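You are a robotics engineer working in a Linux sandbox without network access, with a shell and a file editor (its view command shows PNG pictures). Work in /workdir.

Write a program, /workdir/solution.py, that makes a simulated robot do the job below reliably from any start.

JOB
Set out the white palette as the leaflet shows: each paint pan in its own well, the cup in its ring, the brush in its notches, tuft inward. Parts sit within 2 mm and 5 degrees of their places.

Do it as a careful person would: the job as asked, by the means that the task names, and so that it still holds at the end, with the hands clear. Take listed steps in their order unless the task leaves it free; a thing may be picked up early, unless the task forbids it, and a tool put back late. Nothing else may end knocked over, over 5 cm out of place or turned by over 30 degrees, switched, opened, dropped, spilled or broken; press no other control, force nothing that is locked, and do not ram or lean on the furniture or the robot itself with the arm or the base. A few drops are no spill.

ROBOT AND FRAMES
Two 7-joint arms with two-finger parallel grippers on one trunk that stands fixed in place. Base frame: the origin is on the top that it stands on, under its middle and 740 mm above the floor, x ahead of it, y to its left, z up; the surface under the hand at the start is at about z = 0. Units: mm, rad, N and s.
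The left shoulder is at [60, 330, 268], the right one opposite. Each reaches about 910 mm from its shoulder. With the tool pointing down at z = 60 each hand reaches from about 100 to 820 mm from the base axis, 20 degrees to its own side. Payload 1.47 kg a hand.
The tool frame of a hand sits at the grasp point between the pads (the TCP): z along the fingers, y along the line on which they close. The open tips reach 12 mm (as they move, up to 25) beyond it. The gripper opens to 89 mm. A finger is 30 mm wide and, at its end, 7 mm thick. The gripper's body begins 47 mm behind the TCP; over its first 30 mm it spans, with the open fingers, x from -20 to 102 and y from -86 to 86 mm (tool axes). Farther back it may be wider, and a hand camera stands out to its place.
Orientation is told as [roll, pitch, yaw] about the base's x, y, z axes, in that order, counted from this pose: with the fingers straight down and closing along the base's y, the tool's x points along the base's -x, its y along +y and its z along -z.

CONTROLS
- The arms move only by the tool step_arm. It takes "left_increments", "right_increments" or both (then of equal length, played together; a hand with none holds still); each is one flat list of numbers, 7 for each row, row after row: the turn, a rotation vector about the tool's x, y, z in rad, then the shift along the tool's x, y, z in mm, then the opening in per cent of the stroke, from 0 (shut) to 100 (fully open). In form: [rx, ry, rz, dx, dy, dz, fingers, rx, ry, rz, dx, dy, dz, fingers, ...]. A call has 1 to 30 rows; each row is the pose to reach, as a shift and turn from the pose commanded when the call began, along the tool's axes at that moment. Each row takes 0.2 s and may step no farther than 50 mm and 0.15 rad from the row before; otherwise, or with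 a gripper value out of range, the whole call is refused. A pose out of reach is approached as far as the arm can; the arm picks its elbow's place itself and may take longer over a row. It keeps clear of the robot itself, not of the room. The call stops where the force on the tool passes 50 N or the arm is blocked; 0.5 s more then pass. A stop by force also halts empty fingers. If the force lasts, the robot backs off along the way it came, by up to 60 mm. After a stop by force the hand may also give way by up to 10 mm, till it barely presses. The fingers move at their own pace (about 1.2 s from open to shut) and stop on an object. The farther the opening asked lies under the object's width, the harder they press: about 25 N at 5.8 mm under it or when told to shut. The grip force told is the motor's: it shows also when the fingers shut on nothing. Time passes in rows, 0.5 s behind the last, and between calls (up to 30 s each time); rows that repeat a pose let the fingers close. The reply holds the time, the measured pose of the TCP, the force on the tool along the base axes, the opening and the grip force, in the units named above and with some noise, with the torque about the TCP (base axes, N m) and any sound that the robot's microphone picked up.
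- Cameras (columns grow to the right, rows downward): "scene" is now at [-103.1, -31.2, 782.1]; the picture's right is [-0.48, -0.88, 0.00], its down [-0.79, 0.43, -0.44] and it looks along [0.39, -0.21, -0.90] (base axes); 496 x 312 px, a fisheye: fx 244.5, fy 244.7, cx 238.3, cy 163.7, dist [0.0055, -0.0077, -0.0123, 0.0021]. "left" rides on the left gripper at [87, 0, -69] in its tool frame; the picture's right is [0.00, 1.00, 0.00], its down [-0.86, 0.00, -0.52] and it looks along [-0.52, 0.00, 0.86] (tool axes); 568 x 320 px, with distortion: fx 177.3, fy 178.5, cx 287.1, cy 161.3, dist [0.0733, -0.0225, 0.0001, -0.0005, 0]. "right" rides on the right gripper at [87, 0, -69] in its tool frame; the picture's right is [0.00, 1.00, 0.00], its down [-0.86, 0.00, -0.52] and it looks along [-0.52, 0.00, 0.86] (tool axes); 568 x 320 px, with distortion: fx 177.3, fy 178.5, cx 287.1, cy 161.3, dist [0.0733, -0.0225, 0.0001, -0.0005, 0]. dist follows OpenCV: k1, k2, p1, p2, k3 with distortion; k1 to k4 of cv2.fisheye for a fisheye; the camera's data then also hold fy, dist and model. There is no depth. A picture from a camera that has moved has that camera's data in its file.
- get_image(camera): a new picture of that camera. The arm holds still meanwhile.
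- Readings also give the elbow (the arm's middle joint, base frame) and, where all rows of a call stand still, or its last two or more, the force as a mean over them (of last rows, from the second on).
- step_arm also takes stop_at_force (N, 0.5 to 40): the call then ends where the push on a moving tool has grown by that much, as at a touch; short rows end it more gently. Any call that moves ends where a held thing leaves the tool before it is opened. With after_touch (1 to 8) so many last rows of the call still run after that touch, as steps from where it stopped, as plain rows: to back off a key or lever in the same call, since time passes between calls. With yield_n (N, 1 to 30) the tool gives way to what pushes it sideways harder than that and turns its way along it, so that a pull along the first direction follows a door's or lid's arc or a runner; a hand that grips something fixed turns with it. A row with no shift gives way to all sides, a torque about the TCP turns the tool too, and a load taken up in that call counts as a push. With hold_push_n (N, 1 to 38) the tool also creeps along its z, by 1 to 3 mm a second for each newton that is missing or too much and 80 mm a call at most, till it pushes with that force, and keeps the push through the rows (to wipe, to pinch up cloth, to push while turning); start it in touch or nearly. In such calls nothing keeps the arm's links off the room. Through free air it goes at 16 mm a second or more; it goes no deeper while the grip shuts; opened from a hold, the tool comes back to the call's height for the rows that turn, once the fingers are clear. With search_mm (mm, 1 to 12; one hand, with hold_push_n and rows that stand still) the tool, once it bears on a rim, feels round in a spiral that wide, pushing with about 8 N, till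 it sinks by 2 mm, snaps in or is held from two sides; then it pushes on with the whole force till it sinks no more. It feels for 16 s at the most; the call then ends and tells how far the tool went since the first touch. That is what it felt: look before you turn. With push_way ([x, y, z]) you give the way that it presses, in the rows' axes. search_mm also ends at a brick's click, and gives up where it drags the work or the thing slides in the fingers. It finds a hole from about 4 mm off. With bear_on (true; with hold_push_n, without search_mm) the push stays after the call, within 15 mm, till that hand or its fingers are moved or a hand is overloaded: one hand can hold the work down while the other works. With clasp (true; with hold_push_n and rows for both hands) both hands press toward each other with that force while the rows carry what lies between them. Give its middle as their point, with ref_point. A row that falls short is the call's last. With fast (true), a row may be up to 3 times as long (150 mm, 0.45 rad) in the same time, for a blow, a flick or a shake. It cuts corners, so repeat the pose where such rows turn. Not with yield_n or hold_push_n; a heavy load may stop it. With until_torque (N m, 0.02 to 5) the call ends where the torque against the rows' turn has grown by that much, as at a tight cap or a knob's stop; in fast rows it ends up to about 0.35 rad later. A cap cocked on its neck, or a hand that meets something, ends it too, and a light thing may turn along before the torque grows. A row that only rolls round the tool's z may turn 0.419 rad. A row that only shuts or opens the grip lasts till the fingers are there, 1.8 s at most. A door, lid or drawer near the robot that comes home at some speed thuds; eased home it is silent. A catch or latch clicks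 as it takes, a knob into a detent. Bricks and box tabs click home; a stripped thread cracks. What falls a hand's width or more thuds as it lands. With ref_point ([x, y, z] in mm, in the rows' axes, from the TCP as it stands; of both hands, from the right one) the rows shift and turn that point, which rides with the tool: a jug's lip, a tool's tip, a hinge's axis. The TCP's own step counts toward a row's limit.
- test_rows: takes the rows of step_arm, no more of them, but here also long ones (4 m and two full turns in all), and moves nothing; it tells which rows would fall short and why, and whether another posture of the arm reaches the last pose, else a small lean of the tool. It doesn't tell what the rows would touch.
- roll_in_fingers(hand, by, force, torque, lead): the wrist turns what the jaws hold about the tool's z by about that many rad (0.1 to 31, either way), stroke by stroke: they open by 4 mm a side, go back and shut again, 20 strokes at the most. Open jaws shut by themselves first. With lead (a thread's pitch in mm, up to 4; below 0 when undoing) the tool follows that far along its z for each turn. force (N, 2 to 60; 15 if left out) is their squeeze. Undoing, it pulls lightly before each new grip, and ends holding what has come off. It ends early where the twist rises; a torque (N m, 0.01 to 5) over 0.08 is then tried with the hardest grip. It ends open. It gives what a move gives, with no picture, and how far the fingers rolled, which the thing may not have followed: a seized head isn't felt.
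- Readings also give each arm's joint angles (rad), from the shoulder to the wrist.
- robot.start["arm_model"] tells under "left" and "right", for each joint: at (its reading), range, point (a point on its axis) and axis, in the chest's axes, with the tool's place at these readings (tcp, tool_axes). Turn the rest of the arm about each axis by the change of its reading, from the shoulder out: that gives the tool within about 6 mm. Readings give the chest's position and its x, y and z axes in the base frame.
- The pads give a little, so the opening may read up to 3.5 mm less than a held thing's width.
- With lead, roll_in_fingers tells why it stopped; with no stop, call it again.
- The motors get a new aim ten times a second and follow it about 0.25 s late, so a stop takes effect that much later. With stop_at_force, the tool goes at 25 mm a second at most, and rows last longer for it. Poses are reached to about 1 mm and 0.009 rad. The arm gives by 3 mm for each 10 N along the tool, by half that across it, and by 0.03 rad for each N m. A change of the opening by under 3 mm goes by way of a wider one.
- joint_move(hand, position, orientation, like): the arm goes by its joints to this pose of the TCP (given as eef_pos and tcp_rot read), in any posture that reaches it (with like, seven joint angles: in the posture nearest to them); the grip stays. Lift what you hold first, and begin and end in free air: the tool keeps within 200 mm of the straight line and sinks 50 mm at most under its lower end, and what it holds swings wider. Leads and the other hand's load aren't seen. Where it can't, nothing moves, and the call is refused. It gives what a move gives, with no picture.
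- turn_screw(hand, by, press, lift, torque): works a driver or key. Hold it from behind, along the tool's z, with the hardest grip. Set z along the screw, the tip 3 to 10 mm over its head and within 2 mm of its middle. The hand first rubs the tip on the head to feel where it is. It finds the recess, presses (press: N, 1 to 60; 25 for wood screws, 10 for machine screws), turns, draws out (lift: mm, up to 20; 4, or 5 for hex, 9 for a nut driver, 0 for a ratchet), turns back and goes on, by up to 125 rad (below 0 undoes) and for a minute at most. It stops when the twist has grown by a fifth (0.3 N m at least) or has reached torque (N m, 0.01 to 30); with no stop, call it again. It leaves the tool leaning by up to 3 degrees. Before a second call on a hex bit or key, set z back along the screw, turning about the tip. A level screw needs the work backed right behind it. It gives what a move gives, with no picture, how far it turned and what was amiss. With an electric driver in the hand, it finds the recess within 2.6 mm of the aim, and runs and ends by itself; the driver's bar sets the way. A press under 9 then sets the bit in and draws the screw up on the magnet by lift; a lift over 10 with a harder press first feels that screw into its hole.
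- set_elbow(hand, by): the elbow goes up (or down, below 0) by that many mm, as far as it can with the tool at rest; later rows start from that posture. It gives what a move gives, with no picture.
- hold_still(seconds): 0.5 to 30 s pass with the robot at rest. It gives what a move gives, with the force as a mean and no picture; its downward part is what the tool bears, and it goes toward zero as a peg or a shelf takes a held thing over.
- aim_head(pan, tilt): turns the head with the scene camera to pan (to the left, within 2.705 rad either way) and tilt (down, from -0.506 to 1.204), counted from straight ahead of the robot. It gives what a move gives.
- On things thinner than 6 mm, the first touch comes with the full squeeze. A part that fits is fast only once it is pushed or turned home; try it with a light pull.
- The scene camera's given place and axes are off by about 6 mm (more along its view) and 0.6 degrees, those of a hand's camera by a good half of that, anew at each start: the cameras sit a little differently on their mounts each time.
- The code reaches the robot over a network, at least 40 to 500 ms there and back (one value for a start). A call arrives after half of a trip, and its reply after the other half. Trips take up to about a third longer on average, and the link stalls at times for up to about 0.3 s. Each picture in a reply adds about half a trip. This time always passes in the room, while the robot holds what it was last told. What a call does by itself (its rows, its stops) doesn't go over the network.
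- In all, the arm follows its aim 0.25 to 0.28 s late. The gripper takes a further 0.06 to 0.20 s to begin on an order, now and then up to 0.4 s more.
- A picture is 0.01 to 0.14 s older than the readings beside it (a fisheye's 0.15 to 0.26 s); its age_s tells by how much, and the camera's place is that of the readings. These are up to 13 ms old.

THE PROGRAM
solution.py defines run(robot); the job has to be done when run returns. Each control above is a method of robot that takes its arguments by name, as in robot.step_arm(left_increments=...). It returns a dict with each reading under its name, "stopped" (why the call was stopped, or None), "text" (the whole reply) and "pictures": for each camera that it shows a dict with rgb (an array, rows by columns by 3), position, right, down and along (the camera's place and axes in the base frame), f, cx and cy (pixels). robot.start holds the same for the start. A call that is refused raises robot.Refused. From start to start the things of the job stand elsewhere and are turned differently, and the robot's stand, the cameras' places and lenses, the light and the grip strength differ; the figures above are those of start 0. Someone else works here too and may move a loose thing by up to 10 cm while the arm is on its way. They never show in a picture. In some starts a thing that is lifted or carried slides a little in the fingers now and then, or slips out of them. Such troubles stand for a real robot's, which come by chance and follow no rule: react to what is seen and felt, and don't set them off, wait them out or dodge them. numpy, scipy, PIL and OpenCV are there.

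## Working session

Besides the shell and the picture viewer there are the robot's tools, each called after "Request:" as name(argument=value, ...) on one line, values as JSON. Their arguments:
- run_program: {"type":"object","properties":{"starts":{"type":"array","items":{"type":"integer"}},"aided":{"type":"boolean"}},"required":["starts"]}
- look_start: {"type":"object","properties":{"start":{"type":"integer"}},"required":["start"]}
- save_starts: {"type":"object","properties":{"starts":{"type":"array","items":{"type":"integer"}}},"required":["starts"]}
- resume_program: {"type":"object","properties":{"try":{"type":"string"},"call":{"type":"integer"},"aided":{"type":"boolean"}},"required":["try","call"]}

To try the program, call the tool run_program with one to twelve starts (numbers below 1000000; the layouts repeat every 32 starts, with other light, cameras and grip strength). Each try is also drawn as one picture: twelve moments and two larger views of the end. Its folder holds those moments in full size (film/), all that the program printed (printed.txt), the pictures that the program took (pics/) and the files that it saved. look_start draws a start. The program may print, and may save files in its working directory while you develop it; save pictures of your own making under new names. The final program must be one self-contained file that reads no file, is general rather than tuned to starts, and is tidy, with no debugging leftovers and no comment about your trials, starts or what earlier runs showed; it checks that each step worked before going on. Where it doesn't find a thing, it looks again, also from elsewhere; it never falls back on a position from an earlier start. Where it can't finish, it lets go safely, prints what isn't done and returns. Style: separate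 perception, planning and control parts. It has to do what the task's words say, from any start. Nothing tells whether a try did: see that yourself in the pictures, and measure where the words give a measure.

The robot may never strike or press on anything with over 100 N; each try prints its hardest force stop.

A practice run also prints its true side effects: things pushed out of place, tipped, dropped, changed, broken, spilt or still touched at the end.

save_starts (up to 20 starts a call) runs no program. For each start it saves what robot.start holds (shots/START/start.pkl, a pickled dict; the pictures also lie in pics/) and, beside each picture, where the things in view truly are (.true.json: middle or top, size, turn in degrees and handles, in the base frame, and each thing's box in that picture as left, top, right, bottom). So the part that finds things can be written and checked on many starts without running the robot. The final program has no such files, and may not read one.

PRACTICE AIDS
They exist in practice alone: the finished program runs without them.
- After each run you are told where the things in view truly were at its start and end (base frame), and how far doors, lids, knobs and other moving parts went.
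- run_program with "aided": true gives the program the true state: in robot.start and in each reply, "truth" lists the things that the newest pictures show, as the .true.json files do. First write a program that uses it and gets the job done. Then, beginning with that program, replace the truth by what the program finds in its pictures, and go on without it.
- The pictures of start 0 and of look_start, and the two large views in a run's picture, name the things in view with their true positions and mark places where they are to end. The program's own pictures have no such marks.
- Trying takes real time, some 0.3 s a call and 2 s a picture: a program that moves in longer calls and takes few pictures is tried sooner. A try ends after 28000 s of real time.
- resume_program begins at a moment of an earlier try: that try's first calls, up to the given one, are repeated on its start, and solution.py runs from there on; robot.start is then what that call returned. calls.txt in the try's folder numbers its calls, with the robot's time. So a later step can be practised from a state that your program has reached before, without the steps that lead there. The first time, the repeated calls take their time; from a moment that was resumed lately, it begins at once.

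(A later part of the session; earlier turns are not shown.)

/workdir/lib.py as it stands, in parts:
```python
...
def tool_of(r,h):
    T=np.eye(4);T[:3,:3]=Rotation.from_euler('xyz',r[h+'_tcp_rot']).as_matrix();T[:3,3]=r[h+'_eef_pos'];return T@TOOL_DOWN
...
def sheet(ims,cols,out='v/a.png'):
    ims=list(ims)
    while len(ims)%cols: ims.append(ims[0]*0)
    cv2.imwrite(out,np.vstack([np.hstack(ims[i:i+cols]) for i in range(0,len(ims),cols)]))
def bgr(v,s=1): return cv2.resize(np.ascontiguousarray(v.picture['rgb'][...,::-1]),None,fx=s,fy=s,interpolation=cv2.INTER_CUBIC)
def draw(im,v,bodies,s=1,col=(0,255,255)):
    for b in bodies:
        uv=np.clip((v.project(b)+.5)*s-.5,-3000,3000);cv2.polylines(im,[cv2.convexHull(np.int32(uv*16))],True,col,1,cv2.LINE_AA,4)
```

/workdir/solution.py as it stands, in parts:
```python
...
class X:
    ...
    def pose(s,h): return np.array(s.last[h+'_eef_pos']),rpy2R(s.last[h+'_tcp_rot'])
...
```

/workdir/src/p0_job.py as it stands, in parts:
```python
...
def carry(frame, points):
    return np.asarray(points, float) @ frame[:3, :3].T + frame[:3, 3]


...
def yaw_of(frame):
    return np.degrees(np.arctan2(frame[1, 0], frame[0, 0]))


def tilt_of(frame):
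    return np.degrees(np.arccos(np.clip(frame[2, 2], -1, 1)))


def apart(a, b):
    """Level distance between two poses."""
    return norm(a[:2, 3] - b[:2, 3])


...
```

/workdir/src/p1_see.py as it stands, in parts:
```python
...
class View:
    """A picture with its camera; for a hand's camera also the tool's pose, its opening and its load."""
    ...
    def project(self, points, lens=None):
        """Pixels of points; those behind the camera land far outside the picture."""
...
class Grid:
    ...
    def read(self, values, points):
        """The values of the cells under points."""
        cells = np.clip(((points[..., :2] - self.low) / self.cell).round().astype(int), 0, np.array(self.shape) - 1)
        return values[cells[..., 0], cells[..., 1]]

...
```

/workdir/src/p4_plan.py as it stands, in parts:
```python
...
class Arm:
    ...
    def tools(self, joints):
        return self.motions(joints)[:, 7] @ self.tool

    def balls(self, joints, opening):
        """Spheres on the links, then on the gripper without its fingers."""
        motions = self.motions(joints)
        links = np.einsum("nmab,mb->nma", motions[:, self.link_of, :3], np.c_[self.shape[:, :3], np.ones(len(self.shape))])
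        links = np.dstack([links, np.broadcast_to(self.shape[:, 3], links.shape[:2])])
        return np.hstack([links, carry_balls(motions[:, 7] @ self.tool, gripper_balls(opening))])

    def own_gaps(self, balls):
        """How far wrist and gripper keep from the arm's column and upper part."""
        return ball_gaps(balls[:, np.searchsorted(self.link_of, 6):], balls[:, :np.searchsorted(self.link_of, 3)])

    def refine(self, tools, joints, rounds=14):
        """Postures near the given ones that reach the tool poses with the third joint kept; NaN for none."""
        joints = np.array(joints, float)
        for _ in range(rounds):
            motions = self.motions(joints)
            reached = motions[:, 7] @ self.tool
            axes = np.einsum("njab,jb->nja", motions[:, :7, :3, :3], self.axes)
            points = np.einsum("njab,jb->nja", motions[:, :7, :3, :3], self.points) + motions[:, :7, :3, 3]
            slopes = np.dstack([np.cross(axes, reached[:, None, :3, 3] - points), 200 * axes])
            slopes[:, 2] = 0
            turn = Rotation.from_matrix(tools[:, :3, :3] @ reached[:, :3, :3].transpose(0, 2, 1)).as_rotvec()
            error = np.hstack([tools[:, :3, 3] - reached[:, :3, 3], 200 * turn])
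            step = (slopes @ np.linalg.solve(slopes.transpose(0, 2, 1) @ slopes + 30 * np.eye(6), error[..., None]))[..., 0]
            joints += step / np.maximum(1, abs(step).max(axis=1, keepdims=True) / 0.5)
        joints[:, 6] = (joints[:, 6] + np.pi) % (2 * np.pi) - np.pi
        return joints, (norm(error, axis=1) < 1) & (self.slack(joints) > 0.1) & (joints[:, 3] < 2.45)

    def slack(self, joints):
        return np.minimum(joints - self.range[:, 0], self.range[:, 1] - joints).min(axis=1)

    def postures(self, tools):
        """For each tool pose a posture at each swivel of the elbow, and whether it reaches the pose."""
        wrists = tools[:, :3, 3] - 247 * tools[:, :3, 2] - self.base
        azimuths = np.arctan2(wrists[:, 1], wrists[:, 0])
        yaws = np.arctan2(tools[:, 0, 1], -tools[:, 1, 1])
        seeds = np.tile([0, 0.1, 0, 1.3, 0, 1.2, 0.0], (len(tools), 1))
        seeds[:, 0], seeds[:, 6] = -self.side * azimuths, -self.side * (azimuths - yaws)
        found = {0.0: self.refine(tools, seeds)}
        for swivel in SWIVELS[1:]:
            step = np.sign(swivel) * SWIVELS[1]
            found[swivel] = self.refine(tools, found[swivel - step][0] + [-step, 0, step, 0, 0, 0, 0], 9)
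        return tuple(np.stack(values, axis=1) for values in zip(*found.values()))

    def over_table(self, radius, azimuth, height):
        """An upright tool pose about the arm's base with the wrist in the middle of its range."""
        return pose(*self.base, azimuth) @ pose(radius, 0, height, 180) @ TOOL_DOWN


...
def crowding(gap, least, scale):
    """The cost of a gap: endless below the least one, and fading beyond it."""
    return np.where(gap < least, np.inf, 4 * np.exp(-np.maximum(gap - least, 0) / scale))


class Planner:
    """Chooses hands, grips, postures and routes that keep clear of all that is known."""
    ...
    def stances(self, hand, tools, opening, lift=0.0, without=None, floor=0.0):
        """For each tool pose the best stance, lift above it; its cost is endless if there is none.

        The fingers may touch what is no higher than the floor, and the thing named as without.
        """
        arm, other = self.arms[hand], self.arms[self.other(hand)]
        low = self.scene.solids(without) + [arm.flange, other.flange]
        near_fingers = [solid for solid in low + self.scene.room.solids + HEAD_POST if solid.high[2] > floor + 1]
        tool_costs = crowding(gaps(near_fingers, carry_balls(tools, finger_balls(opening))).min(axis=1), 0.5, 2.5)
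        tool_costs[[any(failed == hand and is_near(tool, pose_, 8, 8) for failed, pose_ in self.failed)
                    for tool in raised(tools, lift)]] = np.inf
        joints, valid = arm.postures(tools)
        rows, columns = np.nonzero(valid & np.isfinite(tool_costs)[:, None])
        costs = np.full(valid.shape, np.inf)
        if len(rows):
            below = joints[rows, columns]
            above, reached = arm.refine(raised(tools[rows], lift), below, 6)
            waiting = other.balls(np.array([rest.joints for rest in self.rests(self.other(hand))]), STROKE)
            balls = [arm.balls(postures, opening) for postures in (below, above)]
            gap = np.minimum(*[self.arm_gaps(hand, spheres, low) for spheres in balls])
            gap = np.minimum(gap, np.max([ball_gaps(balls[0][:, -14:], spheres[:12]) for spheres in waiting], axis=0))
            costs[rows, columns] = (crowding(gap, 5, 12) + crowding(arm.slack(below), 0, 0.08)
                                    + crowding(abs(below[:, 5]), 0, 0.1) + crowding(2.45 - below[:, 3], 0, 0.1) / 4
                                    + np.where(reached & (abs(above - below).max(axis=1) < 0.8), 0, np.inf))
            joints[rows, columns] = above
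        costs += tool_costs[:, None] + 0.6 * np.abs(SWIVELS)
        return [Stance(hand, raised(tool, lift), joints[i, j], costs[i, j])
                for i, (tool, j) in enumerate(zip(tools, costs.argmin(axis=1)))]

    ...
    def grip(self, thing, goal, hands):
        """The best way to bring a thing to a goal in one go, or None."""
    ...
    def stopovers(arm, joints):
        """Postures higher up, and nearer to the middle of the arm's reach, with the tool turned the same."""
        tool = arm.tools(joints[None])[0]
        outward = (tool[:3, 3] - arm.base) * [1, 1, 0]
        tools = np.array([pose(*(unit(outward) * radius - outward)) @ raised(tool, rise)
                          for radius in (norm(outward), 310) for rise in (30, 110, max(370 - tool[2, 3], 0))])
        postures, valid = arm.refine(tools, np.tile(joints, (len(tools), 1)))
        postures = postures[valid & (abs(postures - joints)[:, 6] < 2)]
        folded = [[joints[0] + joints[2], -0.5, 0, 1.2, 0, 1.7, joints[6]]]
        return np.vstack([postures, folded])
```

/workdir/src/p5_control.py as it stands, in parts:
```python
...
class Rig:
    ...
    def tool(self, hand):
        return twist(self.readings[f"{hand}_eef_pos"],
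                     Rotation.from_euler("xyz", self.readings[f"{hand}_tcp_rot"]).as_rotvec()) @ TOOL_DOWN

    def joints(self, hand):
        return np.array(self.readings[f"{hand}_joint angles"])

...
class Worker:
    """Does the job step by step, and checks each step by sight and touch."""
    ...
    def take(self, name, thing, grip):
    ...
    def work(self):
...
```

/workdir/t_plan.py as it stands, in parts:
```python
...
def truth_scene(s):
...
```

```bash
cd /workdir; cat > t1.py <<'EOF'
from t_plan import *
d,sc,N=truth_scene(0);P=Planner(d,sc);a=P.arms['right']
for z in (30,370):
  for r in (150,225,300,400,500,600,700,750):
    T=a.over_table(r,0,z)[None];q,v=a.postures(T);b=a.balls(q[0],40)
    print(z,r,q[0,0],v[0].astype(int),a.own_gaps(b).round(),q[0,2],(a.tools(q[0,:1])-T)[0,:3,3])
EOF
python t1.py; grep -h "^JM" runs/00[67]*/printed.txt | head -40
```

```text
30 150 [-0.   -1.01  0.    3.38  0.    0.78 -0.  ] [0 0 0 0 0] [-25. -33. -33. -12.   3.] [-0.26 -1.08  0.9   3.33  0.99  0.97 -0.43] [ 0. -0.  0.]
30 225 [-0.   -0.38  0.    3.11 -0.    0.41 -0.  ] [0 0 0 0 0] [47. 42. 15. 60. 76.] [-0.63 -0.49  0.9   3.06  0.79  0.54 -0.51] [-0. -0.  0.]
30 300 [-0.   -0.1   0.    2.85 -0.    0.39  0.  ] [0 0 0 0 0] [122. 112.  82. 123. 128.] [-0.83 -0.15  0.9   2.85  0.3   0.4  -0.21] [ 0. -0.  0.]
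30 400 [-0.    0.17  0.    2.51  0.    0.47 -0.  ] [0 0 0 0 0] [221. 214. 201. 215. 210.] [-0.95  0.29  0.9   2.49 -0.46  0.52  0.34] [ 0. -0. -0.]
30 500 [-0.    0.41  0.    2.12  0.    0.6  -0.  ] [1 1 1 1 1] [291. 298. 297. 286. 285.] [-0.86  0.65  0.9   2.08 -0.74  0.77  0.51] [ 0. -0. -0.]
30 600 [-0.    0.68  0.    1.67  0.    0.79 -0.  ] [1 1 1 1 1] [330. 335. 341. 326. 324.] [-0.69  0.94  0.9   1.61 -0.84  1.01  0.48] [-0.  0.  0.]
30 700 [-0.    1.08  0.    0.96  0.    1.11 -0.  ] [1 1 1 1 1] [357. 361. 364. 354. 352.] [-0.39  1.26  0.9   0.91 -0.89  1.29  0.31] [-0.  0. -0.]
30 750 [-0.    1.42  0.    0.34  0.    1.39 -0.  ] [0 0 0 0 0] [351. 332. 363. 331. 353.] [-0.32  1.33  0.9   0.75 -0.9   1.34  0.27] [-24.42   0.    -0.73]
370 150 [-0.   -1.09  0.    2.39  0.    1.84 -0.  ] [1 0 0 0 0] [127. 106.  96. 143. 149.] [-1.46 -1.63  0.9   2.49  0.75  2.   -1.24] [-0.  0. -0.]
370 225 [-0.   -0.84  0.    2.3   0.    1.68 -0.  ] [1 1 0 1 0] [187. 147. 153. 183. 204.] [-1.7  -1.52  0.9   2.3   0.85  2.06 -1.25] [-0.  0.  0.]
370 300 [-0.   -0.59  0.    2.16  0.    1.57 -0.  ] [1 1 0 1 0] [253. 220. 218. 250. 267.] [-1.41 -1.15  0.9   2.17  0.8   1.81 -0.83] [-0.  0. -0.]
370 400 [-0.   -0.26  0.    1.9   0.    1.5  -0.  ] [1 1 1 1 1] [313. 312. 294. 315. 319.] [-1.19 -0.49  0.9   1.88  0.38  1.58 -0.35] [ 0. -0.  0.]
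370 500 [-0.    0.09  0.    1.53  0.    1.52 -0.  ] [1 1 1 1 1] [338. 338. 339. 337. 337.] [-0.82  0.14  0.9   1.53 -0.11  1.53  0.08] [ 0. -0. -0.]
370 600 [-0.    0.54  0.    0.89  0.    1.71 -0.  ] [1 1 1 1 1] [358. 360. 362. 356. 355.] [-0.44  0.67  0.9   0.87 -0.52  1.79  0.22] [ 0. -0.  0.]
370 700 [-0.    0.94  0.    0.3   0.    1.89 -0.  ] [0 0 0 0 0] [349. 360. 352. 357. 347.] [-0.15  1.03  0.9   0.3  -0.75  2.01  0.25] [-54.52   0.01 -31.31]
370 750 [-0.    0.97  0.    0.3   0.    1.84 -0.  ] [0 0 0 0 0] [349. 360. 352. 357. 347.] [-0.18  1.07  0.9   0.3  -0.72  1.99  0.31] [-90.27   0.01 -45.19]
JM right [ 380. -330.  350.] want [ 0.   -0.53  0.    2.18  0.    1.49  1.57] got [-0.   -0.54  0.    2.19  0.    1.49  1.57] err [-0.6  0.4  0.4] [ 0.    -0.004  0.001] dt 2.3 None fkerr [-0.  -0.1  0.1]
JM left [380. 330. 350.] want [ 0.   -0.53  0.    2.18 -0.    1.49 -1.57] got [ 0.02 -0.54 -0.02  2.19 -0.01  1.48 -1.56] err [-0.1  0.5 -0.1] [ 0.001 -0.005  0.002] dt 2.3 None fkerr [ 0. -0.  0.]
JM right [ 380. -330.  350.] want [-0.   -0.53  0.    2.18  0.    1.49 -0.  ] got [ 0.   -0.53 -0.    2.18 -0.    1.49  0.  ] err [-0.2  0.   0. ] [0.001 0.    0.001] dt 3.2 None fkerr [ 0.4 -0.5  0.1]
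JM left [380. 330. 350.] want [ 0.   -0.53  0.    2.18 -0.    1.49  0.  ] got [ 0.   -0.53  0.    2.18 -0.    1.49  0.  ] err [ 0.2 -0.1 -0.5] [ 0.002  0.002 -0.   ] dt 2.8 None fkerr [-0.  -0.   0.3]
JM left [300.  50. 150.] want [ 0.86 -0.23  0.    2.52 -0.    0.85 -0.71] got [ 0.85 -0.23  0.01  2.52  0.    0.85 -0.71] err [-0.4 -0.1 -0.3] [ 0.003 -0.    -0.002] dt 2.5 None fkerr [0.3 0.3 0.3]
JM left [300.  50.  90.] want [ 0.86 -0.09  0.    2.59 -0.    0.64 -0.71] got [ 0.85 -0.09  0.02  2.59  0.    0.65 -0.71] err [-0.3  0.7  0.1] [0.005 0.002 0.002] dt 1.3 None fkerr [ 0.3 -0.1  0.1]
JM left [300.  50. 150.] want [ 0.86 -0.23  0.    2.52 -0.    0.85 -0.71] got [ 0.83 -0.23  0.04  2.52  0.01  0.85 -0.71] err [-0.4 -0.3  0.5] [ 0.    -0.002  0.   ] dt 1.3 None fkerr [ 0.2 -0.3  0.1]
JM left [300.  50. 150.] want [ 0.86 -0.23  0.    2.52 -0.    0.85 -2.28] got [ 0.9  -0.23 -0.03  2.52 -0.01  0.84 -2.27] err [-0.4 -0.2 -0.2] [-0.002 -0.002 -0.004] dt 2.7 None fkerr [-0.1  0.1 -0.1]
JM left [300.  50.  90.] want [ 0.86 -0.09  0.    2.59 -0.    0.64 -2.28] got [ 0.89 -0.09 -0.03  2.59 -0.    0.64 -2.28] err [-0.4  0.4 -0.7] [ 0.002 -0.    -0.002] dt 1.3 None fkerr [ 0.2 -0.1  0.2]
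JM left [300.  50. 150.] want [ 0.86 -0.23  0.    2.52 -0.    0.85 -2.28] got [ 0.87 -0.23 -0.01  2.52 -0.    0.84 -2.28] err [ 0.1 -0.4  0.4] [-0.004 -0.003 -0.002] dt 1.2 None fkerr [ 0.  -0.2  0.2]
JM left [ 300. -150.  150.] want [ 1.11  0.3   0.    1.89 -0.    0.95  1.11] got [ 1.13  0.3  -0.03  1.89  0.    0.95  1.11] err [-0.3  0.2 -0.2] [ 0.002 -0.002  0.004] dt 4.8 None fkerr [0.8 0.5 0.5]
JM left [ 300. -150.   90.] want [ 1.11  0.39  0.    1.95 -0.    0.8   1.11] got [ 1.12  0.39 -0.02  1.95  0.    0.8   1.1 ] err [ 0.   0.5 -0.1] [ 0.002 -0.002  0.002] dt 1.2 None fkerr [-0.4  0.3 -0.2]
JM left [ 300. -150.  150.] want [ 1.11  0.3   0.    1.89 -0.    0.95  1.11] got [ 1.11  0.3  -0.    1.89 -0.    0.95  1.11] err [-0.1 -0.3  0.2] [-0.001 -0.003  0.002] dt 1.2 None fkerr [0.1 0.2 0.2]
JM left [330. 330. 160.] want [ 0.   -0.64  0.    2.81 -0.    0.98 -1.57] got [ 0.02 -0.65 -0.02  2.81 -0.02  0.98 -1.56] err [-0.6  0.5 -0.2] [-0.    -0.001 -0.002] dt 4.0 None fkerr [-0.2  0.1 -0.1]
JM left [330. 330. 100.] want [ 0.   -0.49  0.    2.9  -0.    0.73 -1.57] got [ 0.03 -0.49 -0.03  2.9  -0.02  0.73 -1.56] err [0.1 0.1 0.2] [ 0.002  0.002 -0.002] dt 1.3 None fkerr [0.6 0.3 0.4]
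JM left [330. 330. 160.] want [ 0.   -0.64  0.    2.81 -0.    0.98 -1.57] got [ 0.04 -0.65 -0.04  2.81 -0.03  0.97 -1.55] err [0.2 0.3 0.3] [ 0.002 -0.004 -0.002] dt 1.3 None fkerr [ 0.2 -0.   0.2]
JM left [350. 100.  90.] want [ 0.67 -0.09  0.    2.59 -0.    0.64 -0.9 ] got [ 0.67 -0.09  0.    2.59 -0.    0.64 -0.9 ] err [-0.4  1.2 -0.1] [ 0.002 -0.002 -0.002] dt 2.5 None fkerr [0.8 0.  0.1]
JM right [ 380. -330.  350.] [-0.01 -0.54  0.    2.19  0.    1.49  1.57] 3.9 None 89.0
JM left [330.  72. 200.] [ 0.76 -0.29  0.    2.43 -0.    1.   -2.37] 5.7 None 88.6
JM left [401.  50. 126.] [ 0.64  0.05  0.04  2.3  -0.    0.79 -1.37] 10.8 None 33.1
JM left [272. 110. 107.] [ 0.82 -0.36 -0.02  2.79 -0.01  0.71 -2.35] 22.6 None 0.2
JM left [397. 125. 125.] [ 0.46 -0.1   0.09  2.47  0.02  0.76  0.45] 43.6 None 44.1
JM left [221.  45. 106.] [ 1.02 -0.28  0.04  2.71  0.02  0.7  -0.55] 55.4 None 29.9
JM left [350. 256. 129.] [ 0.07 -0.17 -0.03  2.52  0.32  1.14 -2.57] 73.7 None 33.2
JM left [272.  77. 110.] [ 0.4  -0.01  0.3   2.41  0.3   1.11 -2.65] 85.3 None 18.8
JM left [275. 256. 129.] [ 0.71 -0.75 -0.    2.99 -0.51  1.03 -1.13] 103.0 None 44.1
JM left [270.  10. 110.] [ 1.02  0.18  0.09  2.16 -0.23  1.2  -0.36] 114.6 None 30.2
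JM left [383. 198. 136.] [ 0.39 -0.27 -0.01  2.61 -0.    0.81 -1.97] 132.6 None 53.8
JM left [ 243. -105.  125.] [ 1.18  0.14 -0.02  2.19  0.01  0.81 -1.22] 145.1 None 39.9
JM left [380. 330. 350.] [ 0.02 -0.53 -0.02  2.18 -0.    1.49 -1.56] 162.2 None 45.9
JM right [ 380. -330.  200.] [ 0.01 -0.49 -0.01  2.58 -0.01  1.05  1.4 ] 163.8 None 89.0
JM right [ 397. -280.  128.] [ 0.13 -0.28  0.02  2.64  0.    0.78  1.5 ] 168.4 None 22.9
JM right [323.  52. 110.] [ 0.91  0.14  0.05  2.24 -0.    0.76 -0.58] 181.5 None 8.4
JM right [231.   0. 111.] [ 1.31 -0.17 -0.    2.66 -0.88  0.7   2.01] 198.5 None 15.7
```

```bash
cd /workdir; python - <<'EOF'
p='/workdir/src/p4_plan.py';s=open(p).read()
s=s.replace("(self.slack(joints) > 0.1) & (joints[:, 3] < 2.45)","(self.slack(joints) > 0.07) & (joints[:, 3] > 0.65)")
s=s.replace("crowding(2.45 - below[:, 3], 0, 0.1) / 4","crowding(below[:, 3], 0.6, 0.15)")
s=s.replace("[0, 0.1, 0, 1.3, 0, 1.2, 0.0]","[0, 0.1, 0, 2.2, 0, 0.85, 0.0]")
s=s.replace("-0.5, 0, 1.2, 0, 1.7, joints[6]","-0.6, 0, 2.15, 0, 1.6, joints[6]")
open(p,'w').write(s)
EOF
OMP_NUM_THREADS=1 python t_plan.py 0 2 4 6 8 10 12 14 > /tmp/a & OMP_NUM_THREADS=1 python t_plan.py 1 3 5 7 9 11 13 15; wait; cat /tmp/a
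```

```text
1 | ['left', 'right'] | 14 | 8 | s | pink  [140. 286.] right w30 lean 12 c 6.3+0.4 | beige  [257. 366.] left w30 lean 12 c 2.5+0.3
3 | ['left', 'right'] | 13 | 8 | s | teal  [ 233. -397.] left w19 lean 12 c 2.6+0.1
5 | ['left', 'right'] | 14 | 8 | s | orange  [189. 492.] left w30 lean 12 c 2.3+0.7 | red  [ 147. -265.] left w19 lean 12 c 2.3+1.4 | cup  [ 38. 205.] right w40 lean 25 c 3.6+0.5
7 | ['left', 'right'] | 14 | 7 | s | yellow  [174. 418.] left w30 lean 35 c 3.6+1.2 | red  [ 218. -182.] right w30 lean 0 c 2.2+0.5 | blue  [124. -62.] right w30 lean 0 c 0.9+2.5 | teal  [ 107. -193.] right w19 lean 35 c 3.6+1.8 | green  [268. -27.] right w19 lean 12 c 1.1+1.7 | beige  [402. 297.] right w30 lean 0 c 1.9+2.0 | brown  [287. 392.] left w30 lean 12 c 1.4+1.9 | grey  [367.  58.] left w30 lean 0 c 1.1+1.7 | black  [ 218. -241.] left w19 lean 12 c 1.6+1.7
9 | ['left', 'right'] | 14 | 7 | s | red  [ 149. -256.] left w30 lean 12 c 2.0+0.6 | beige  [227. 448.] left w30 lean 25 c 2.6+0.6
11 | ['left'] | 14 | 4 | s | purple  [198. 356.] left w30 lean 25 c 4.8+0.4 | teal  [174. 525.] left w30 lean 0 c 1.8+1.2 | green  [124. 416.] left w30 lean 35 c 7.3+0.8 | grey  [411. 731.] left w19 lean 0 c 1.1+1.4 | black  [179. 217.] left w30 lean 25 c 3.2+0.5
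13 | ['left', 'right'] | 13 | 7 | s | teal  [ 470. -250.] right w30 lean 12 c 6.2+0.4
15 | ['left', 'right'] | 14 | 8 | s | brown  [157. 301.] right w30 lean 12 c 2.3+0.3 | cup  [502. 285.] left w40 lean 12 c 6.3+0.5
0 | ['left', 'right'] | 13 | 8 | s | grey  [472. 295.] left w19 lean 0 c 2.5+1.4
2 | ['left'] | 14 | 11 | s | yellow  [355. 580.] left w30 lean 25 c 2.3+1.2 | orange  [338. 812.] left w30 lean 25 c 3.1+1.0 | red  [115. 217.] left w30 lean 25 c 4.5+0.7 | blue  [250. 354.] left w30 lean 12 c 2.8+0.7 | teal  [338.  64.] left w30 lean 25 c 2.2+0.6 | green  [305. 329.] left w30 lean 25 c 2.4+0.8 | beige NONE [473. 743.] | brush RELAY [416. 248.] right w9 lean 25 c 3.6+1.8
4 | ['left', 'right'] | 14 | 8 | s | yellow  [151. 287.] right w30 lean 12 c 4.6+0.3 | red  [420.  31.] right w30 lean 0 c 5.8+0.4 | black  [ 232. -364.] left w30 lean 12 c 1.5+1.0 | cup  [ 68. 160.] right w40 lean 12 c 2.0+0.5
6 | ['left', 'right'] | 14 | 8 | s | brown  [467. 369.] left w30 lean 25 c 4.2+0.6
8 | ['left'] | 14 | 4 | s | blue  [179. 224.] left w30 lean 25 c 2.7+0.9 | teal  [228. 354.] left w30 lean 25 c 3.1+0.6 | green  [181. 314.] left w19 lean 25 c 4.7+1.4 | black  [228. 153.] left w30 lean 0 c 1.1+1.6 | cup  [346. 782.] left w40 lean 12 c 1.2+1.4
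10 | ['left', 'right'] | 11 | 6 | s | blue  [  38. -138.] left w19 lean 12 c 3.1+0.4 | green  [ 95. -52.] right w19 lean 0 c 1.8+1.4 | beige  [ 90. 189.] right w19 lean 12 c 1.6+1.3 | brown  [ 54. 120.] right w30 lean 25 c 2.5+0.7
12 | ['left', 'right'] | 13 | 8 | s | red  [ 484. -160.] right w30 lean 12 c 2.8+0.2
14 | ['left', 'right'] | 13 | 8 | s | grey  [120. 170.] right w19 lean 12 c 1.4+1.4
```

```bash
cd /workdir; cat > dev_tail.py <<'EOF'


import pickle, time, traceback
np.set_printoptions(precision=1, suppress=True, linewidth=200)
_n=[0,0]
_lines=[]
def debug(*a):
    open('debug.txt','a').write(f'[c{_n[0]} p{_n[1]}] '+' '.join(str(x) for x in a)+'\n')
_print=print
def print(*a):
    debug('>>',*a);_print(f'[c{_n[0]} p{_n[1]}]',*a)
class Rec:
    def __init__(s,r): s.r=r;s.start=r.start;s.Refused=r.Refused
    def __getattr__(s,name):
        def f(**kw):
            _n[0]+=1
            try: rep=getattr(s.r,name)(**kw)
            except s.Refused as e:
                debug('REFUSED',name,str(e)[:300]);raise
            if name=='test_rows':
                if 'every row' not in rep['text']: debug('TEST',rep['text'][:300])
            elif name!='get_image':
                h=kw.get('hand') or ('left' if 'left_increments' in kw else 'right')
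                dq=abs(np.array(kw['like'])-rep[h+'_joint angles']).max() if 'like' in kw else 0
                snd=[l for l in rep['text'].split('\n') if 'sound' in l.lower() or 'heard' in l.lower()]
                open('moves.txt','a').write(f"[c{_n[0]} p{_n[1]}] t{rep['clock']} {name} {h} {rep[h+'_eef_pos']} w{rep[h+'_gripper_width']} F{rep[h+'_ft_force']} q{rep[h+'_joint angles']} dq{dq:.2f} {rep['stopped'] or ''} {snd or ''}\n")
                if dq>.3: debug('POSTURE',h,round(dq,2))
                if snd: debug('SOUND',snd)
                if rep['stopped'] and kw.get('stop_at_force')!=3: debug('STOP',name,h,rep[h+'_eef_pos'],rep['stopped'][:120])
            return rep
        return f
_view=Rig.view
def _logged(self,camera,picture=None):
    v=_view(self,camera,picture);w=_W[0]
    pickle.dump(dict(cam=camera,pic=v.picture,last={k:x for k,x in self.readings.items() if k not in('pictures','arm_model')},lens=v.lens.copy(),load=v.load,held=self.loads.get(camera) and self.loads[camera].pose,
        palette=w.scene.palette,seated=set(w.scene.seated),things=[(['pan','cup','brush'][[PAN,CUP,BRUSH].index(t.kind)],t.pose,t.tones[:]) for t in w.scene.things],call=_n[0]),open('views.pkl','ab'))
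    _n[1]+=1;return v
Rig.view=_logged
_W=[None]
_take=Worker.take
def _t(self,name,thing,grip):
    debug('TAKE',name,thing.pose[:3,3],round(yaw_of(thing.pose)),grip.take.hand,'w',grip.width,'lean',round(tilt_of(grip.take.tool@TOOL_DOWN)),'cost',round(grip.take.cost,1),round(grip.put.cost,1),'things',len(self.scene.things))
    return _take(self,name,thing,grip)
Worker.take=_t
def run(robot):
    t0=time.process_time();_W[0]=Worker(Rec(robot))
    try: _W[0].work()
    except Exception: print(traceback.format_exc())
    sc=_W[0].scene
    if sc.palette is not None: print('palette',sc.palette[:2,3],round(yaw_of(sc.palette),1),'cpu',round(time.process_time()-t0),'clock',_W[0].rig.readings['clock'])
EOF
cat > build.sh <<'EOF'
#!/bin/bash
cd /workdir
if [ "$1" = final ]; then cat src/p*.py | grep -v '^ *debug(' > solution.py; else cat src/p*.py dev_tail.py > solution.py; fi
python -m py_compile solution.py && wc -l solution.py
EOF
chmod +x build.sh; cp solution.py old_explore7.py; ./build.sh
```

```text
1703 solution.py
```

Request:
run_program(starts=[0,1])

```text
start 0: the program ran to its end; ended at 2612 s after 1420 calls; force stops 0; side effects: none; picture: runs/008_start0/film.png
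truly, at the start (base frame, mm): watercolour palette middle [271.0, -3.0, 15.0], turned -91.0 degrees; yellow paint pan middle [401.0, 50.0, 6.0], turned -28.0 degrees; orange paint pan middle [350.0, 256.0, 6.0], turned -49.0 degrees; red paint pan middle [127.0, -70.0, 6.0], turned 164.0 degrees; pink paint pan middle [275.0, 256.0, 6.0], turned 58.0 degrees; purple paint pan middle [86.0, -130.0, 6.0], turned 52.0 degrees; blue paint pan middle [333.0, -418.0, 6.0], turned -3.0 degrees; green paint pan middle [147.0, -149.0, 6.0], turned -63.0 degrees; beige paint pan middle [397.0, 125.0, 6.0], turned 175.0 degrees; brown paint pan middle [152.0, 232.0, 6.0], turned 166.0 degrees; grey paint pan middle [472.0, 295.0, 6.0], turned -125.0 degrees; black paint pan middle [320.0, -243.0, 6.0], turned -81.0 degrees; small water cup middle [383.0, 198.0, 17.0], turned -172.0 degrees; watercolour brush middle [394.0, -268.0, 15.0], turned 13.0 degrees; palette leaflet middle [577.0, 7.0, 133.0], turned -91.0 degrees; easel mast middle [360.0, -480.0, 6.0], turned 0.0 degrees
truly, at the end (base frame, mm): watercolour palette middle [271.0, -3.0, 15.0], turned -91.0 degrees; yellow paint pan middle [300.0, 180.0, 6.0], turned 0.0 degrees; orange paint pan middle [420.0, 19.0, 6.0], turned 180.0 degrees; red paint pan middle [420.0, 21.0, 17.0], turned 0.0 degrees; pink paint pan middle [271.0, 10.0, 18.0], turned 89.0 degrees; purple paint pan middle [419.0, -62.0, 6.0], turned 0.0 degrees; blue paint pan middle [141.0, -60.0, 6.0], turned 0.0 degrees; teal paint pan middle [140.0, 100.0, 6.0], turned 0.0 degrees; green paint pan middle [140.0, 20.0, 6.0], turned -180.0 degrees; beige paint pan middle [140.0, 21.0, 17.0], turned 180.0 degrees; brown paint pan middle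 [299.0, 300.0, 6.0], turned -180.0 degrees; grey paint pan middle [300.0, -336.0, 6.0], turned 0.0 degrees; black paint pan middle [300.0, -220.0, 6.0], turned -180.0 degrees; small water cup middle [260.0, -180.0, 17.0], turned -52.0 degrees; watercolour brush middle [416.0, 145.0, 4.0], turned 135.0 degrees; palette leaflet middle [577.0, 7.0, 133.0], turned -91.0 degrees
s no longer there
[c1059 p266] grey: it cannot be reached
[c1059 p266] grey: it cannot be reached
[c1059 p266] grey: it cannot be reached
[c1059 p266] grey: it cannot be reached
[c1059 p266] grey: it cannot be reached
[c1075 p271] black: it slid in the fingers
[c1093 p275] black: it slid in the fingers
[c1110 p279] black: it slid in the fingers
[c1127 p283] black: it slid in the fingers
[c1144 p287] black: it slid in the fingers
[c1161 p291] black: it slid in the fingers
[c1178 p295] black: it slid in the fingers
[c1195 p299] black: it slid in the fingers
[c1213 p303] cup: it slid in the fingers
[c1230 p307] cup: it slid in the fingers
[c1247 p311] cup: it slid in the fingers
[c1264 p315] cup: it slid in the fingers
[c1284 p320] cup: it slid in the fingers
[c1302 p324] cup: it slid in the fingers
[c1319 p328] cup: it slid in the fingers
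[c1336 p332] cup: it slid in the fingers
[c1356 p336] brush: it slid in the fingers
[c1367 p337] brush: it is not quite where it was thought to be
[c1376 p339] brush: the fingers did not close on it
[c1386 p341] brush: the fingers did not close on it
[c1396 p343] brush: the fingers did not close on it
[c1400 p344] brush: it is not quite where it was thought to be
[c1409 p346] brush: the fingers did not close on it
[c1419 p348] brush: the fingers did not close on it
[c1420 p348] Traceback (most recent call last):
  File "solution.py", line 1700, in run
    try: _W[0].work()
         ~~~~~~~~~~^^
  File "solution.py", line 1645, in work
    views = [self.look(self.look_at(self.scene.palette[:3, 3], (d,), hands=self.calibrated)) for d in (190, 240)]
             ~~~~~~~~~^^^^^^^^^^^^^^^^^^^^^^^^^^^^^^^^^^^^^^^^^^^^^^^^^^^^^^^^^^^^^^^^^^^^^^
  File "solution.py", line 1326, in look
    scene, view = self.scene, self.rig.view(hand)
                              ~~~~~~~~~~~~~^^^^^^
  File "solution.py", line 1687, in _logged
    v=_view(self,camera,picture);w=_W[0]
  File "solution.py", line 1236, in view
    picture = picture or self.robot.get_image(camera=camera)["pictures"][camera]
                         ~~~~~~~~~~~~~~~~~~~~^^^^^^^^^^^^^^^
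  File "solution.py", line 1670, in f
    try: rep=getattr(s.r,name)(**kw)
             ~~~~~~~~~~~~~~~~~^^^^^^
           ~~~~~~~~~~~~^^
Refused: no such camera

[c1420 p348] palette [269.6  -2.9] -91.4 cpu 441 clock 2611.5

start 1: the program ran to its end; ended at 2650 s after 1351 calls; force stops 0; side effects: none; picture: runs/008_start1/film.png
truly, at the start (base frame, mm): watercolour palette middle [244.0, 27.0, 15.0], turned 179.0 degrees; yellow paint pan middle [140.0, 218.0, 6.0], turned -106.0 degrees; orange paint pan middle [259.0, 162.0, 6.0], turned 179.0 degrees; red paint pan middle [249.0, -226.0, 6.0], turned 147.0 degrees; pink paint pan middle [140.0, 286.0, 6.0], turned 168.0 degrees; purple paint pan middle [289.0, -127.0, 6.0], turned 9.0 degrees; blue paint pan middle [120.0, -203.0, 6.0], turned 121.0 degrees; teal paint pan middle [371.0, -266.0, 6.0], turned 135.0 degrees; green paint pan middle [193.0, -112.0, 6.0], turned -121.0 degrees; beige paint pan middle [257.0, 366.0, 6.0], turned 159.0 degrees; brown paint pan middle [240.0, 276.0, 6.0], turned -107.0 degrees; grey paint pan middle [363.0, 250.0, 6.0], turned -151.0 degrees; black paint pan middle [436.0, -188.0, 6.0], turned -129.0 degrees; small water cup middle [322.0, 382.0, 17.0], turned -94.0 degrees; watercolour brush middle [347.0, -149.0, 15.0], turned 0.0 degrees; palette leaflet middle [555.0, 69.0, 133.0], turned -79.0 degrees
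truly, at the end (base frame, mm): watercolour palette middle [244.0, 27.0, 15.0], turned 179.0 degrees; yellow paint pan middle [421.0, -99.0, 6.0], turned 180.0 degrees; orange paint pan middle [421.0, -100.0, 17.0], turned 0.0 degrees; red paint pan middle [291.0, 26.0, 18.0], turned -1.0 degrees; pink paint pan middle [140.0, 286.0, 6.0], turned 168.0 degrees; purple paint pan middle [260.0, 181.0, 6.0], turned 0.0 degrees; blue paint pan middle [261.0, -180.0, 6.0], turned 180.0 degrees; teal paint pan middle [340.0, 180.0, 6.0], turned 0.0 degrees; green paint pan middle [300.0, 140.0, 6.0], turned 0.0 degrees; beige paint pan middle [291.0, 76.0, 18.0], turned 179.0 degrees; brown paint pan middle [221.0, 140.0, 6.0], turned -180.0 degrees; grey paint pan middle [363.0, 250.0, 6.0], turned -151.0 degrees; black paint pan middle [180.0, -100.0, 6.0], turned 0.0 degrees; small water cup middle [142.0, 54.0, 33.0], turned -65.0 degrees; watercolour brush middle [286.0, -26.0, 28.0], turned 89.0 degrees; brush rest middle [347.0, -163.0, 9.0], turned -90.0 degrees
 beige: it slid in the fingers
[c871 p215] brown: it slid in the fingers
[c890 p219] brown: it slid in the fingers
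[c909 p223] brown: it slid in the fingers
[c928 p227] brown: it slid in the fingers
[c947 p231] brown: it slid in the fingers
[c965 p235] brown: it slid in the fingers
[c983 p239] brown: it slid in the fingers
[c1001 p243] brown: it slid in the fingers
[c1014 p245] grey: it is no longer there
[c1015 p245] grey: it cannot be reached
[c1015 p245] grey: it cannot be reached
[c1015 p245] grey: it cannot be reached
[c1015 p245] grey: it cannot be reached
[c1015 p245] grey: it cannot be reached
[c1015 p245] grey: it cannot be reached
[c1015 p245] grey: it cannot be reached
[c1031 p249] black: it slid in the fingers
[c1052 p253] black: it slid in the fingers
[c1070 p257] black: it slid in the fingers
[c1087 p261] black: it slid in the fingers
[c1104 p265] black: it slid in the fingers
[c1115 p267] black: it is no longer there
[c1130 p272] black: it slid in the fingers
[c1148 p276] black: it slid in the fingers
[c1167 p280] cup: it slid in the fingers
[c1184 p284] cup: it slid in the fingers
[c1203 p288] cup: it slid in the fingers
[c1223 p292] cup: it slid in the fingers
[c1242 p296] cup: it slid in the fingers
[c1261 p300] cup: it slid in the fingers
[c1280 p304] cup: it slid in the fingers
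[c1351 p316] Traceback (most recent call last):
  File "solution.py", line 1700, in run
    try: _W[0].work()
         ~~~~~~~~~~^^
  File "solution.py", line 1645, in work
    views = [self.look(self.look_at(self.scene.palette[:3, 3], (d,), hands=self.calibrated)) for d in (190, 240)]
             ~~~~~~~~~^^^^^^^^^^^^^^^^^^^^^^^^^^^^^^^^^^^^^^^^^^^^^^^^^^^^^^^^^^^^^^^^^^^^^^
  File "solution.py", line 1326, in look
    scene, view = self.scene, self.rig.view(hand)
                              ~~~~~~~~~~~~~^^^^^^
  File "solution.py", line 1687, in _logged
    v=_view(self,camera,picture);w=_W[0]
  File "solution.py", line 1236, in view
    picture = picture or self.robot.get_image(camera=camera)["pictures"][camera]
                         ~~~~~~~~~~~~~~~~~~~~^^^^^^^^^^^^^^^
  File "solution.py", line 1670, in f
    try: rep=getattr(s.r,name)(**kw)
             ~~~~~~~~~~~~~~~~~^^^^^^
           ~~~~~~~~~~~~^^
Refused: no such camera

[c1351 p316] palette [244.9  26.8] 178.6 cpu 439 clock 2646.2
```

```bash
cd /workdir; ls runs/008_start0; head -70 runs/008_start0/debug.txt | cut -c1-260; grep -E "seat|inspect" runs/008_start?/debug.txt | cut -c1-220
```

```text
calls.txt
debug.txt
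film
film.png
moves.txt
pics
printed.txt
solution.py
views.pkl
[c55 p22] survey ['right', 'left'] [270.   -2.2] -90.80787082898536 {'left': array([-0.2, -1.3,  5.1, -3.9,  3.7, -2.9,  0.5, -0.5, -0.1]), 'right': array([ 0.3, -5.3,  2.6, -3.3, -1.4,  6.9,  0.4, -0.7, -0.4])} 15 []
[c55 p22] TAKE yellow [399.5  51.    0. ] 152 right w 19 lean 0 cost 0.2 0.1 things 15
[c64 p24] >> yellow: it is no longer there
[c67 p25] TAKE yellow [449.1 135.1   0. ] 151 right w 30 lean 0 cost 2.0 0.3 things 15
[c79 p29] aim yellow (np.float64(1.3562827038708722), np.float64(4.961428698119284)) [-0.7  1.2 -0. ] [ 0.6 -0.9  0.1]
[c79 p29] >> yellow: it slid in the fingers
[c84 p29] TAKE yellow [299.7 180.8   0. ] -180 right w 19 lean 0 cost 0.5 0.1 things 16
[c96 p33] aim yellow (np.float64(2.6685196228596744), np.float64(1.6863199889548122)) [-1.6 -2.1 -0.1] [-0.5 -1.   0. ]
[c96 p33] >> yellow: it slid in the fingers
[c101 p33] TAKE yellow [299.7 179.7   0. ] 180 right w 19 lean 0 cost 0.5 0.1 things 16
[c107 p35] >> yellow: it is no longer there
[c110 p36] TAKE yellow [298.7 179.5   0. ] -179 right w 19 lean 0 cost 0.4 0.1 things 16
[c116 p38] >> yellow: it is no longer there
[c120 p39] TAKE yellow [299.1 179.2   0. ] 180 right w 19 lean 0 cost 0.4 0.1 things 16
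[c126 p41] >> yellow: it is no longer there
[c129 p42] TAKE yellow [298.6 179.9   0. ] 180 right w 19 lean 0 cost 0.4 0.1 things 16
[c135 p44] >> yellow: it is no longer there
[c138 p45] TAKE yellow [298.9 179.5   0. ] 179 right w 19 lean 0 cost 0.4 0.1 things 16
[c144 p47] >> yellow: it is no longer there
[c145 p47] TAKE orange [349.4 255.7   0. ] 131 right w 30 lean 0 cost 0.2 0.4 things 15
[c158 p51] aim orange (np.float64(2.5663729018869037), np.float64(6.342968713880672)) [ 0.6 -2.5 -0.1] [-0.4 -1.9  0.1]
[c158 p51] >> orange: it slid in the fingers
[c163 p51] TAKE orange [420.6  20.3   0. ] 0 right w 30 lean 0 cost 0.1 0.4 things 16
[c169 p53] >> orange: it is no longer there
[c172 p54] TAKE orange [419.3  19.4   0. ] 180 right w 30 lean 0 cost 0.1 0.4 things 16
[c184 p58] aim orange (np.float64(2.4923856479368385), np.float64(4.323692276126094)) [0.6 2.4 0. ] [0.5 1.8 0.1]
[c184 p58] >> orange: it slid in the fingers
[c189 p58] TAKE orange [419.9  19.    0. ] -180 right w 30 lean 0 cost 0.1 0.4 things 16
[c195 p60] >> orange: it is no longer there
[c198 p61] TAKE orange [419.   18.5   0. ] -180 right w 30 lean 0 cost 0.1 0.4 things 16
[c204 p63] >> orange: it is no longer there
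[c207 p64] TAKE orange [419.1  18.3   0. ] 179 right w 30 lean 0 cost 0.1 0.4 things 16
[c213 p66] >> orange: it is no longer there
[c216 p67] TAKE orange [419.1  18.1   0. ] 179 right w 30 lean 0 cost 0.1 0.4 things 16
[c222 p69] >> orange: it is no longer there
[c225 p70] TAKE orange [419.   18.3   0. ] -180 right w 30 lean 0 cost 0.1 0.4 things 16
[c231 p72] >> orange: it is no longer there
[c232 p72] TAKE red [127.7 -70.7   0. ] 165 right w 30 lean 0 cost 0.6 0.3 things 15
[c245 p76] aim red (np.float64(4.553084997647189), np.float64(12.318002138231527)) [-3.4 -3.   0.4] [-1.2 -2.2  0. ]
[c245 p76] >> red: it slid in the fingers
[c247 p76] STOP step_arm right [420.7, 20.6, 41.2] stopped in row 6 (right hand): the force on the tool changed by as much as was asked; the commanded pose now lies on the
[c249 p76] TAKE red [420.7  20.8   0. ] 0 right w 30 lean 0 cost 0.1 0.3 things 15
[c252 p77] >> red: it is no longer there
[c254 p78] TAKE red [423.5  19.8   0. ] 180 right w 30 lean 0 cost 0.1 0.3 things 15
[c257 p79] >> red: it is no longer there
[c259 p80] TAKE red [423.3  20.2   0. ] 180 right w 30 lean 0 cost 0.1 0.3 things 15
[c262 p81] >> red: it is no longer there
[c264 p82] TAKE red [423.4  19.8   0. ] 179 right w 30 lean 0 cost 0.1 0.3 things 15
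[c267 p83] >> red: it is no longer there
[c269 p84] TAKE red [423.3  19.9   0. ] -180 right w 30 lean 0 cost 0.1 0.3 things 15
[c272 p85] >> red: it is no longer there
[c274 p86] TAKE red [423.6  20.2  -0. ] -180 right w 30 lean 0 cost 0.1 0.3 things 15
[c277 p87] >> red: it is no longer there
[c279 p88] TAKE red [423.5  20.3   0. ] 180 right w 30 lean 0 cost 0.1 0.3 things 15
[c282 p89] >> red: it is no longer there
[c282 p89] TAKE pink [274. 256.   0.] 58 right w 19 lean 0 cost 0.1 0.2 things 14
[c295 p93] aim pink (np.float64(0.7040616991479313), np.float64(0.2676098083255726)) [ 0.4  0.6 -0.1] [-0.4  1.7  0.1]
[c298 p94] aim pink (np.float64(0.37750880914771645), np.float64(3.3050059900489224)) [ 0.2 -0.3 -0. ] [-0.6  0.8  0. ]
[c303 p94] seat pink (0, 0) 2.3 [-0.8  0.2 -2.3] [1.1, 0.5, -0.7] True
[c309 p94] seat pink (0.9, 0) -0.1 [-1.5  0.1  0.1] [-0.3, 1.0, 0.1] True
[c312 p95] inspect pink (array([ 0.3,  0.8, -0.8]), array([1.2, 3.2]), np.float64(0.95), np.True_)
[c312 p95] TAKE purple [  85.  -130.3    0. ] 52 right w 30 lean 12 cost 2.0 0.3 things 14
[c328 p99] aim purple (np.float64(1.020551735207663), np.float64(5.603202635016423)) [-1.   0.1  0. ] [-1.3  0.   0. ]
[c328 p99] >> purple: it slid in the fingers
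[c334 p99] TAKE purple [420.1 -59.6   0. ] 0 left w 30 lean 0 cost 0.2 0.3 things 14
[c350 p103] aim purple (np.float64(2.874235823069939), np.float64(7.613251764446321)) [-2.3  1.7  0.1] [-2.1  1.1  0.1]
[c350 p103] >> purple: it slid in the fingers
[c356 p103] TAKE purple [420.3 -60.    0. ] 0 left w 30 lean 0 cost 0.2 0.3 things 14
[c369 p107] aim purple (np.float64(2.9309022125111808), np.float64(4.44692455797654)) [-1.8  2.3 -0. ] [-1.3  1.7  0.1]
[c369 p107] >> purple: it slid in the fingers
runs/008_start0/debug.txt:[c303 p94] seat pink (0, 0) 2.3 [-0.8  0.2 -2.3] [1.1, 0.5, -0.7] True
runs/008_start0/debug.txt:[c309 p94] seat pink (0.9, 0) -0.1 [-1.5  0.1  0.1] [-0.3, 1.0, 0.1] True
runs/008_start0/debug.txt:[c312 p95] inspect pink (array([ 0.3,  0.8, -0.8]), array([1.2, 3.2]), np.float64(0.95), np.True_)
runs/008_start1/debug.txt:[c219 p68] seat red (0, 0) 2.4 [-0.1  0.3 -2.4] [-0.7, -0.8, -0.5] True
runs/008_start1/debug.txt:[c225 p68] seat red (0.9, 0) -0.2 [-0.3  0.   0.2] [-0.3, 0.1, -0.1] True
runs/008_start1/debug.txt:[c228 p69] inspect red (array([-0.7,  1.6, -2.6]), array([3.1, 2.6]), np.float64(0.96), np.True_)
runs/008_start1/debug.txt:[c849 p210] seat beige (0, 0) 2.8 [ 0.4 -0.2 -2.8] [-0.4, -0.1, -0.6] True
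runs/008_start1/debug.txt:[c855 p210] seat beige (0.9, 0) -0.1 [-0.3  0.   0.1] [0.6, 1.1, 0.9] True
runs/008_start1/debug.txt:[c858 p211] inspect beige (array([ 0. ,  2.6, -3.8]), array([4.6, 2. ]), np.float64(0.94), np.True_)
runs/008_start1/debug.txt:[c1307 p309] seat cup (0, 0) 4.8 [ 0.5 -0.2 -4.8] [-0.1, 0.1, 0.8] True
runs/008_start1/debug.txt:[c1313 p309] seat cup (0.9, 0) 5.0 [ 0.2 -0.5 -5.1] [0.0, 0.2, 1.1] True
runs/008_start1/debug.txt:[c1319 p309] seat cup (-0.9, 0) 4.9 [ 1.9 -0.5 -4.6] [-0.1, 0.0, 0.4] True
runs/008_start1/debug.txt:[c1325 p309] seat cup (0, 0.9) 0.3 [ 1.1  1.2 -0.1] [0.3, 1.4, -0.1] True
runs/008_start1/debug.txt:[c1328 p310] inspect cup (array([-3.4,  1.5, -6.2]), array([7.3, 3.3]), np.float64(0.7), np.True_)
runs/008_start1/debug.txt:[c1347 p315] seat brush (0, 0) -0.2 [ 0.  -0.4  0.2] [0.6, -0.4, 0.6] True
runs/008_start1/debug.txt:[c1350 p316] inspect brush (array([0.6, 0.1, 0.5]), array([0.8, 0.6]), np.float64(0.93), np.True_)
```

```bash
cd /workdir; cat >> lib.py <<'EOF'
def load_views(run):
    L=[]
    with open(f'{_d}/runs/{run}/views.pkl','rb') as f:
        while True:
            try: L.append(pickle.load(f))
            except EOFError: break
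    for l in L:
        h=l['cam']
        l['v']=View(l['pic']) if h=='scene' else View(l['pic'],l['lens'].copy(),tool_of(l['last'],h),l['last'][h+'_gripper_width'],l['load'])
    return L
def crop(v,pt,bodies=(),half=45,s=4,gain=1.):
    im=np.clip(bgr(v,s)*gain,0,255).astype(np.uint8)
    draw(im,v,bodies,s)
    c=np.int32(v.project(np.array(pt,float))*s);im=cv2.copyMakeBorder(im,*[half*s]*4,cv2.BORDER_CONSTANT)
    c=np.clip(c,0,[im.shape[1]-2*half*s,im.shape[0]-2*half*s])
    return im[c[1]:c[1]+2*half*s,c[0]:c[0]+2*half*s].copy()
def label(im,t): cv2.putText(im,str(t),(3,14),0,.45,(0,0,255),1,cv2.LINE_AA);return im
EOF
cat > t1.py <<'EOF'
from lib import *
L=load_views('008_start0');ims=[]
for i in [25,26,27,28,29,30,31,32,33,34,47,48,49,50,90,91,92,93,94,52]:
    l=L[i];v=l['v']
    if l['held'] is not None: p=v.tool@l['held']
    else: p=min([t[1] for t in l['things']],key=lambda p:apart(p,v.tool))
    ims.append(label(crop(v,carry(p,[0,0,8]),[],38,4,1.3),i))
sheet(ims,5)
EOF
python t1.py
```

```text
(no output)
```

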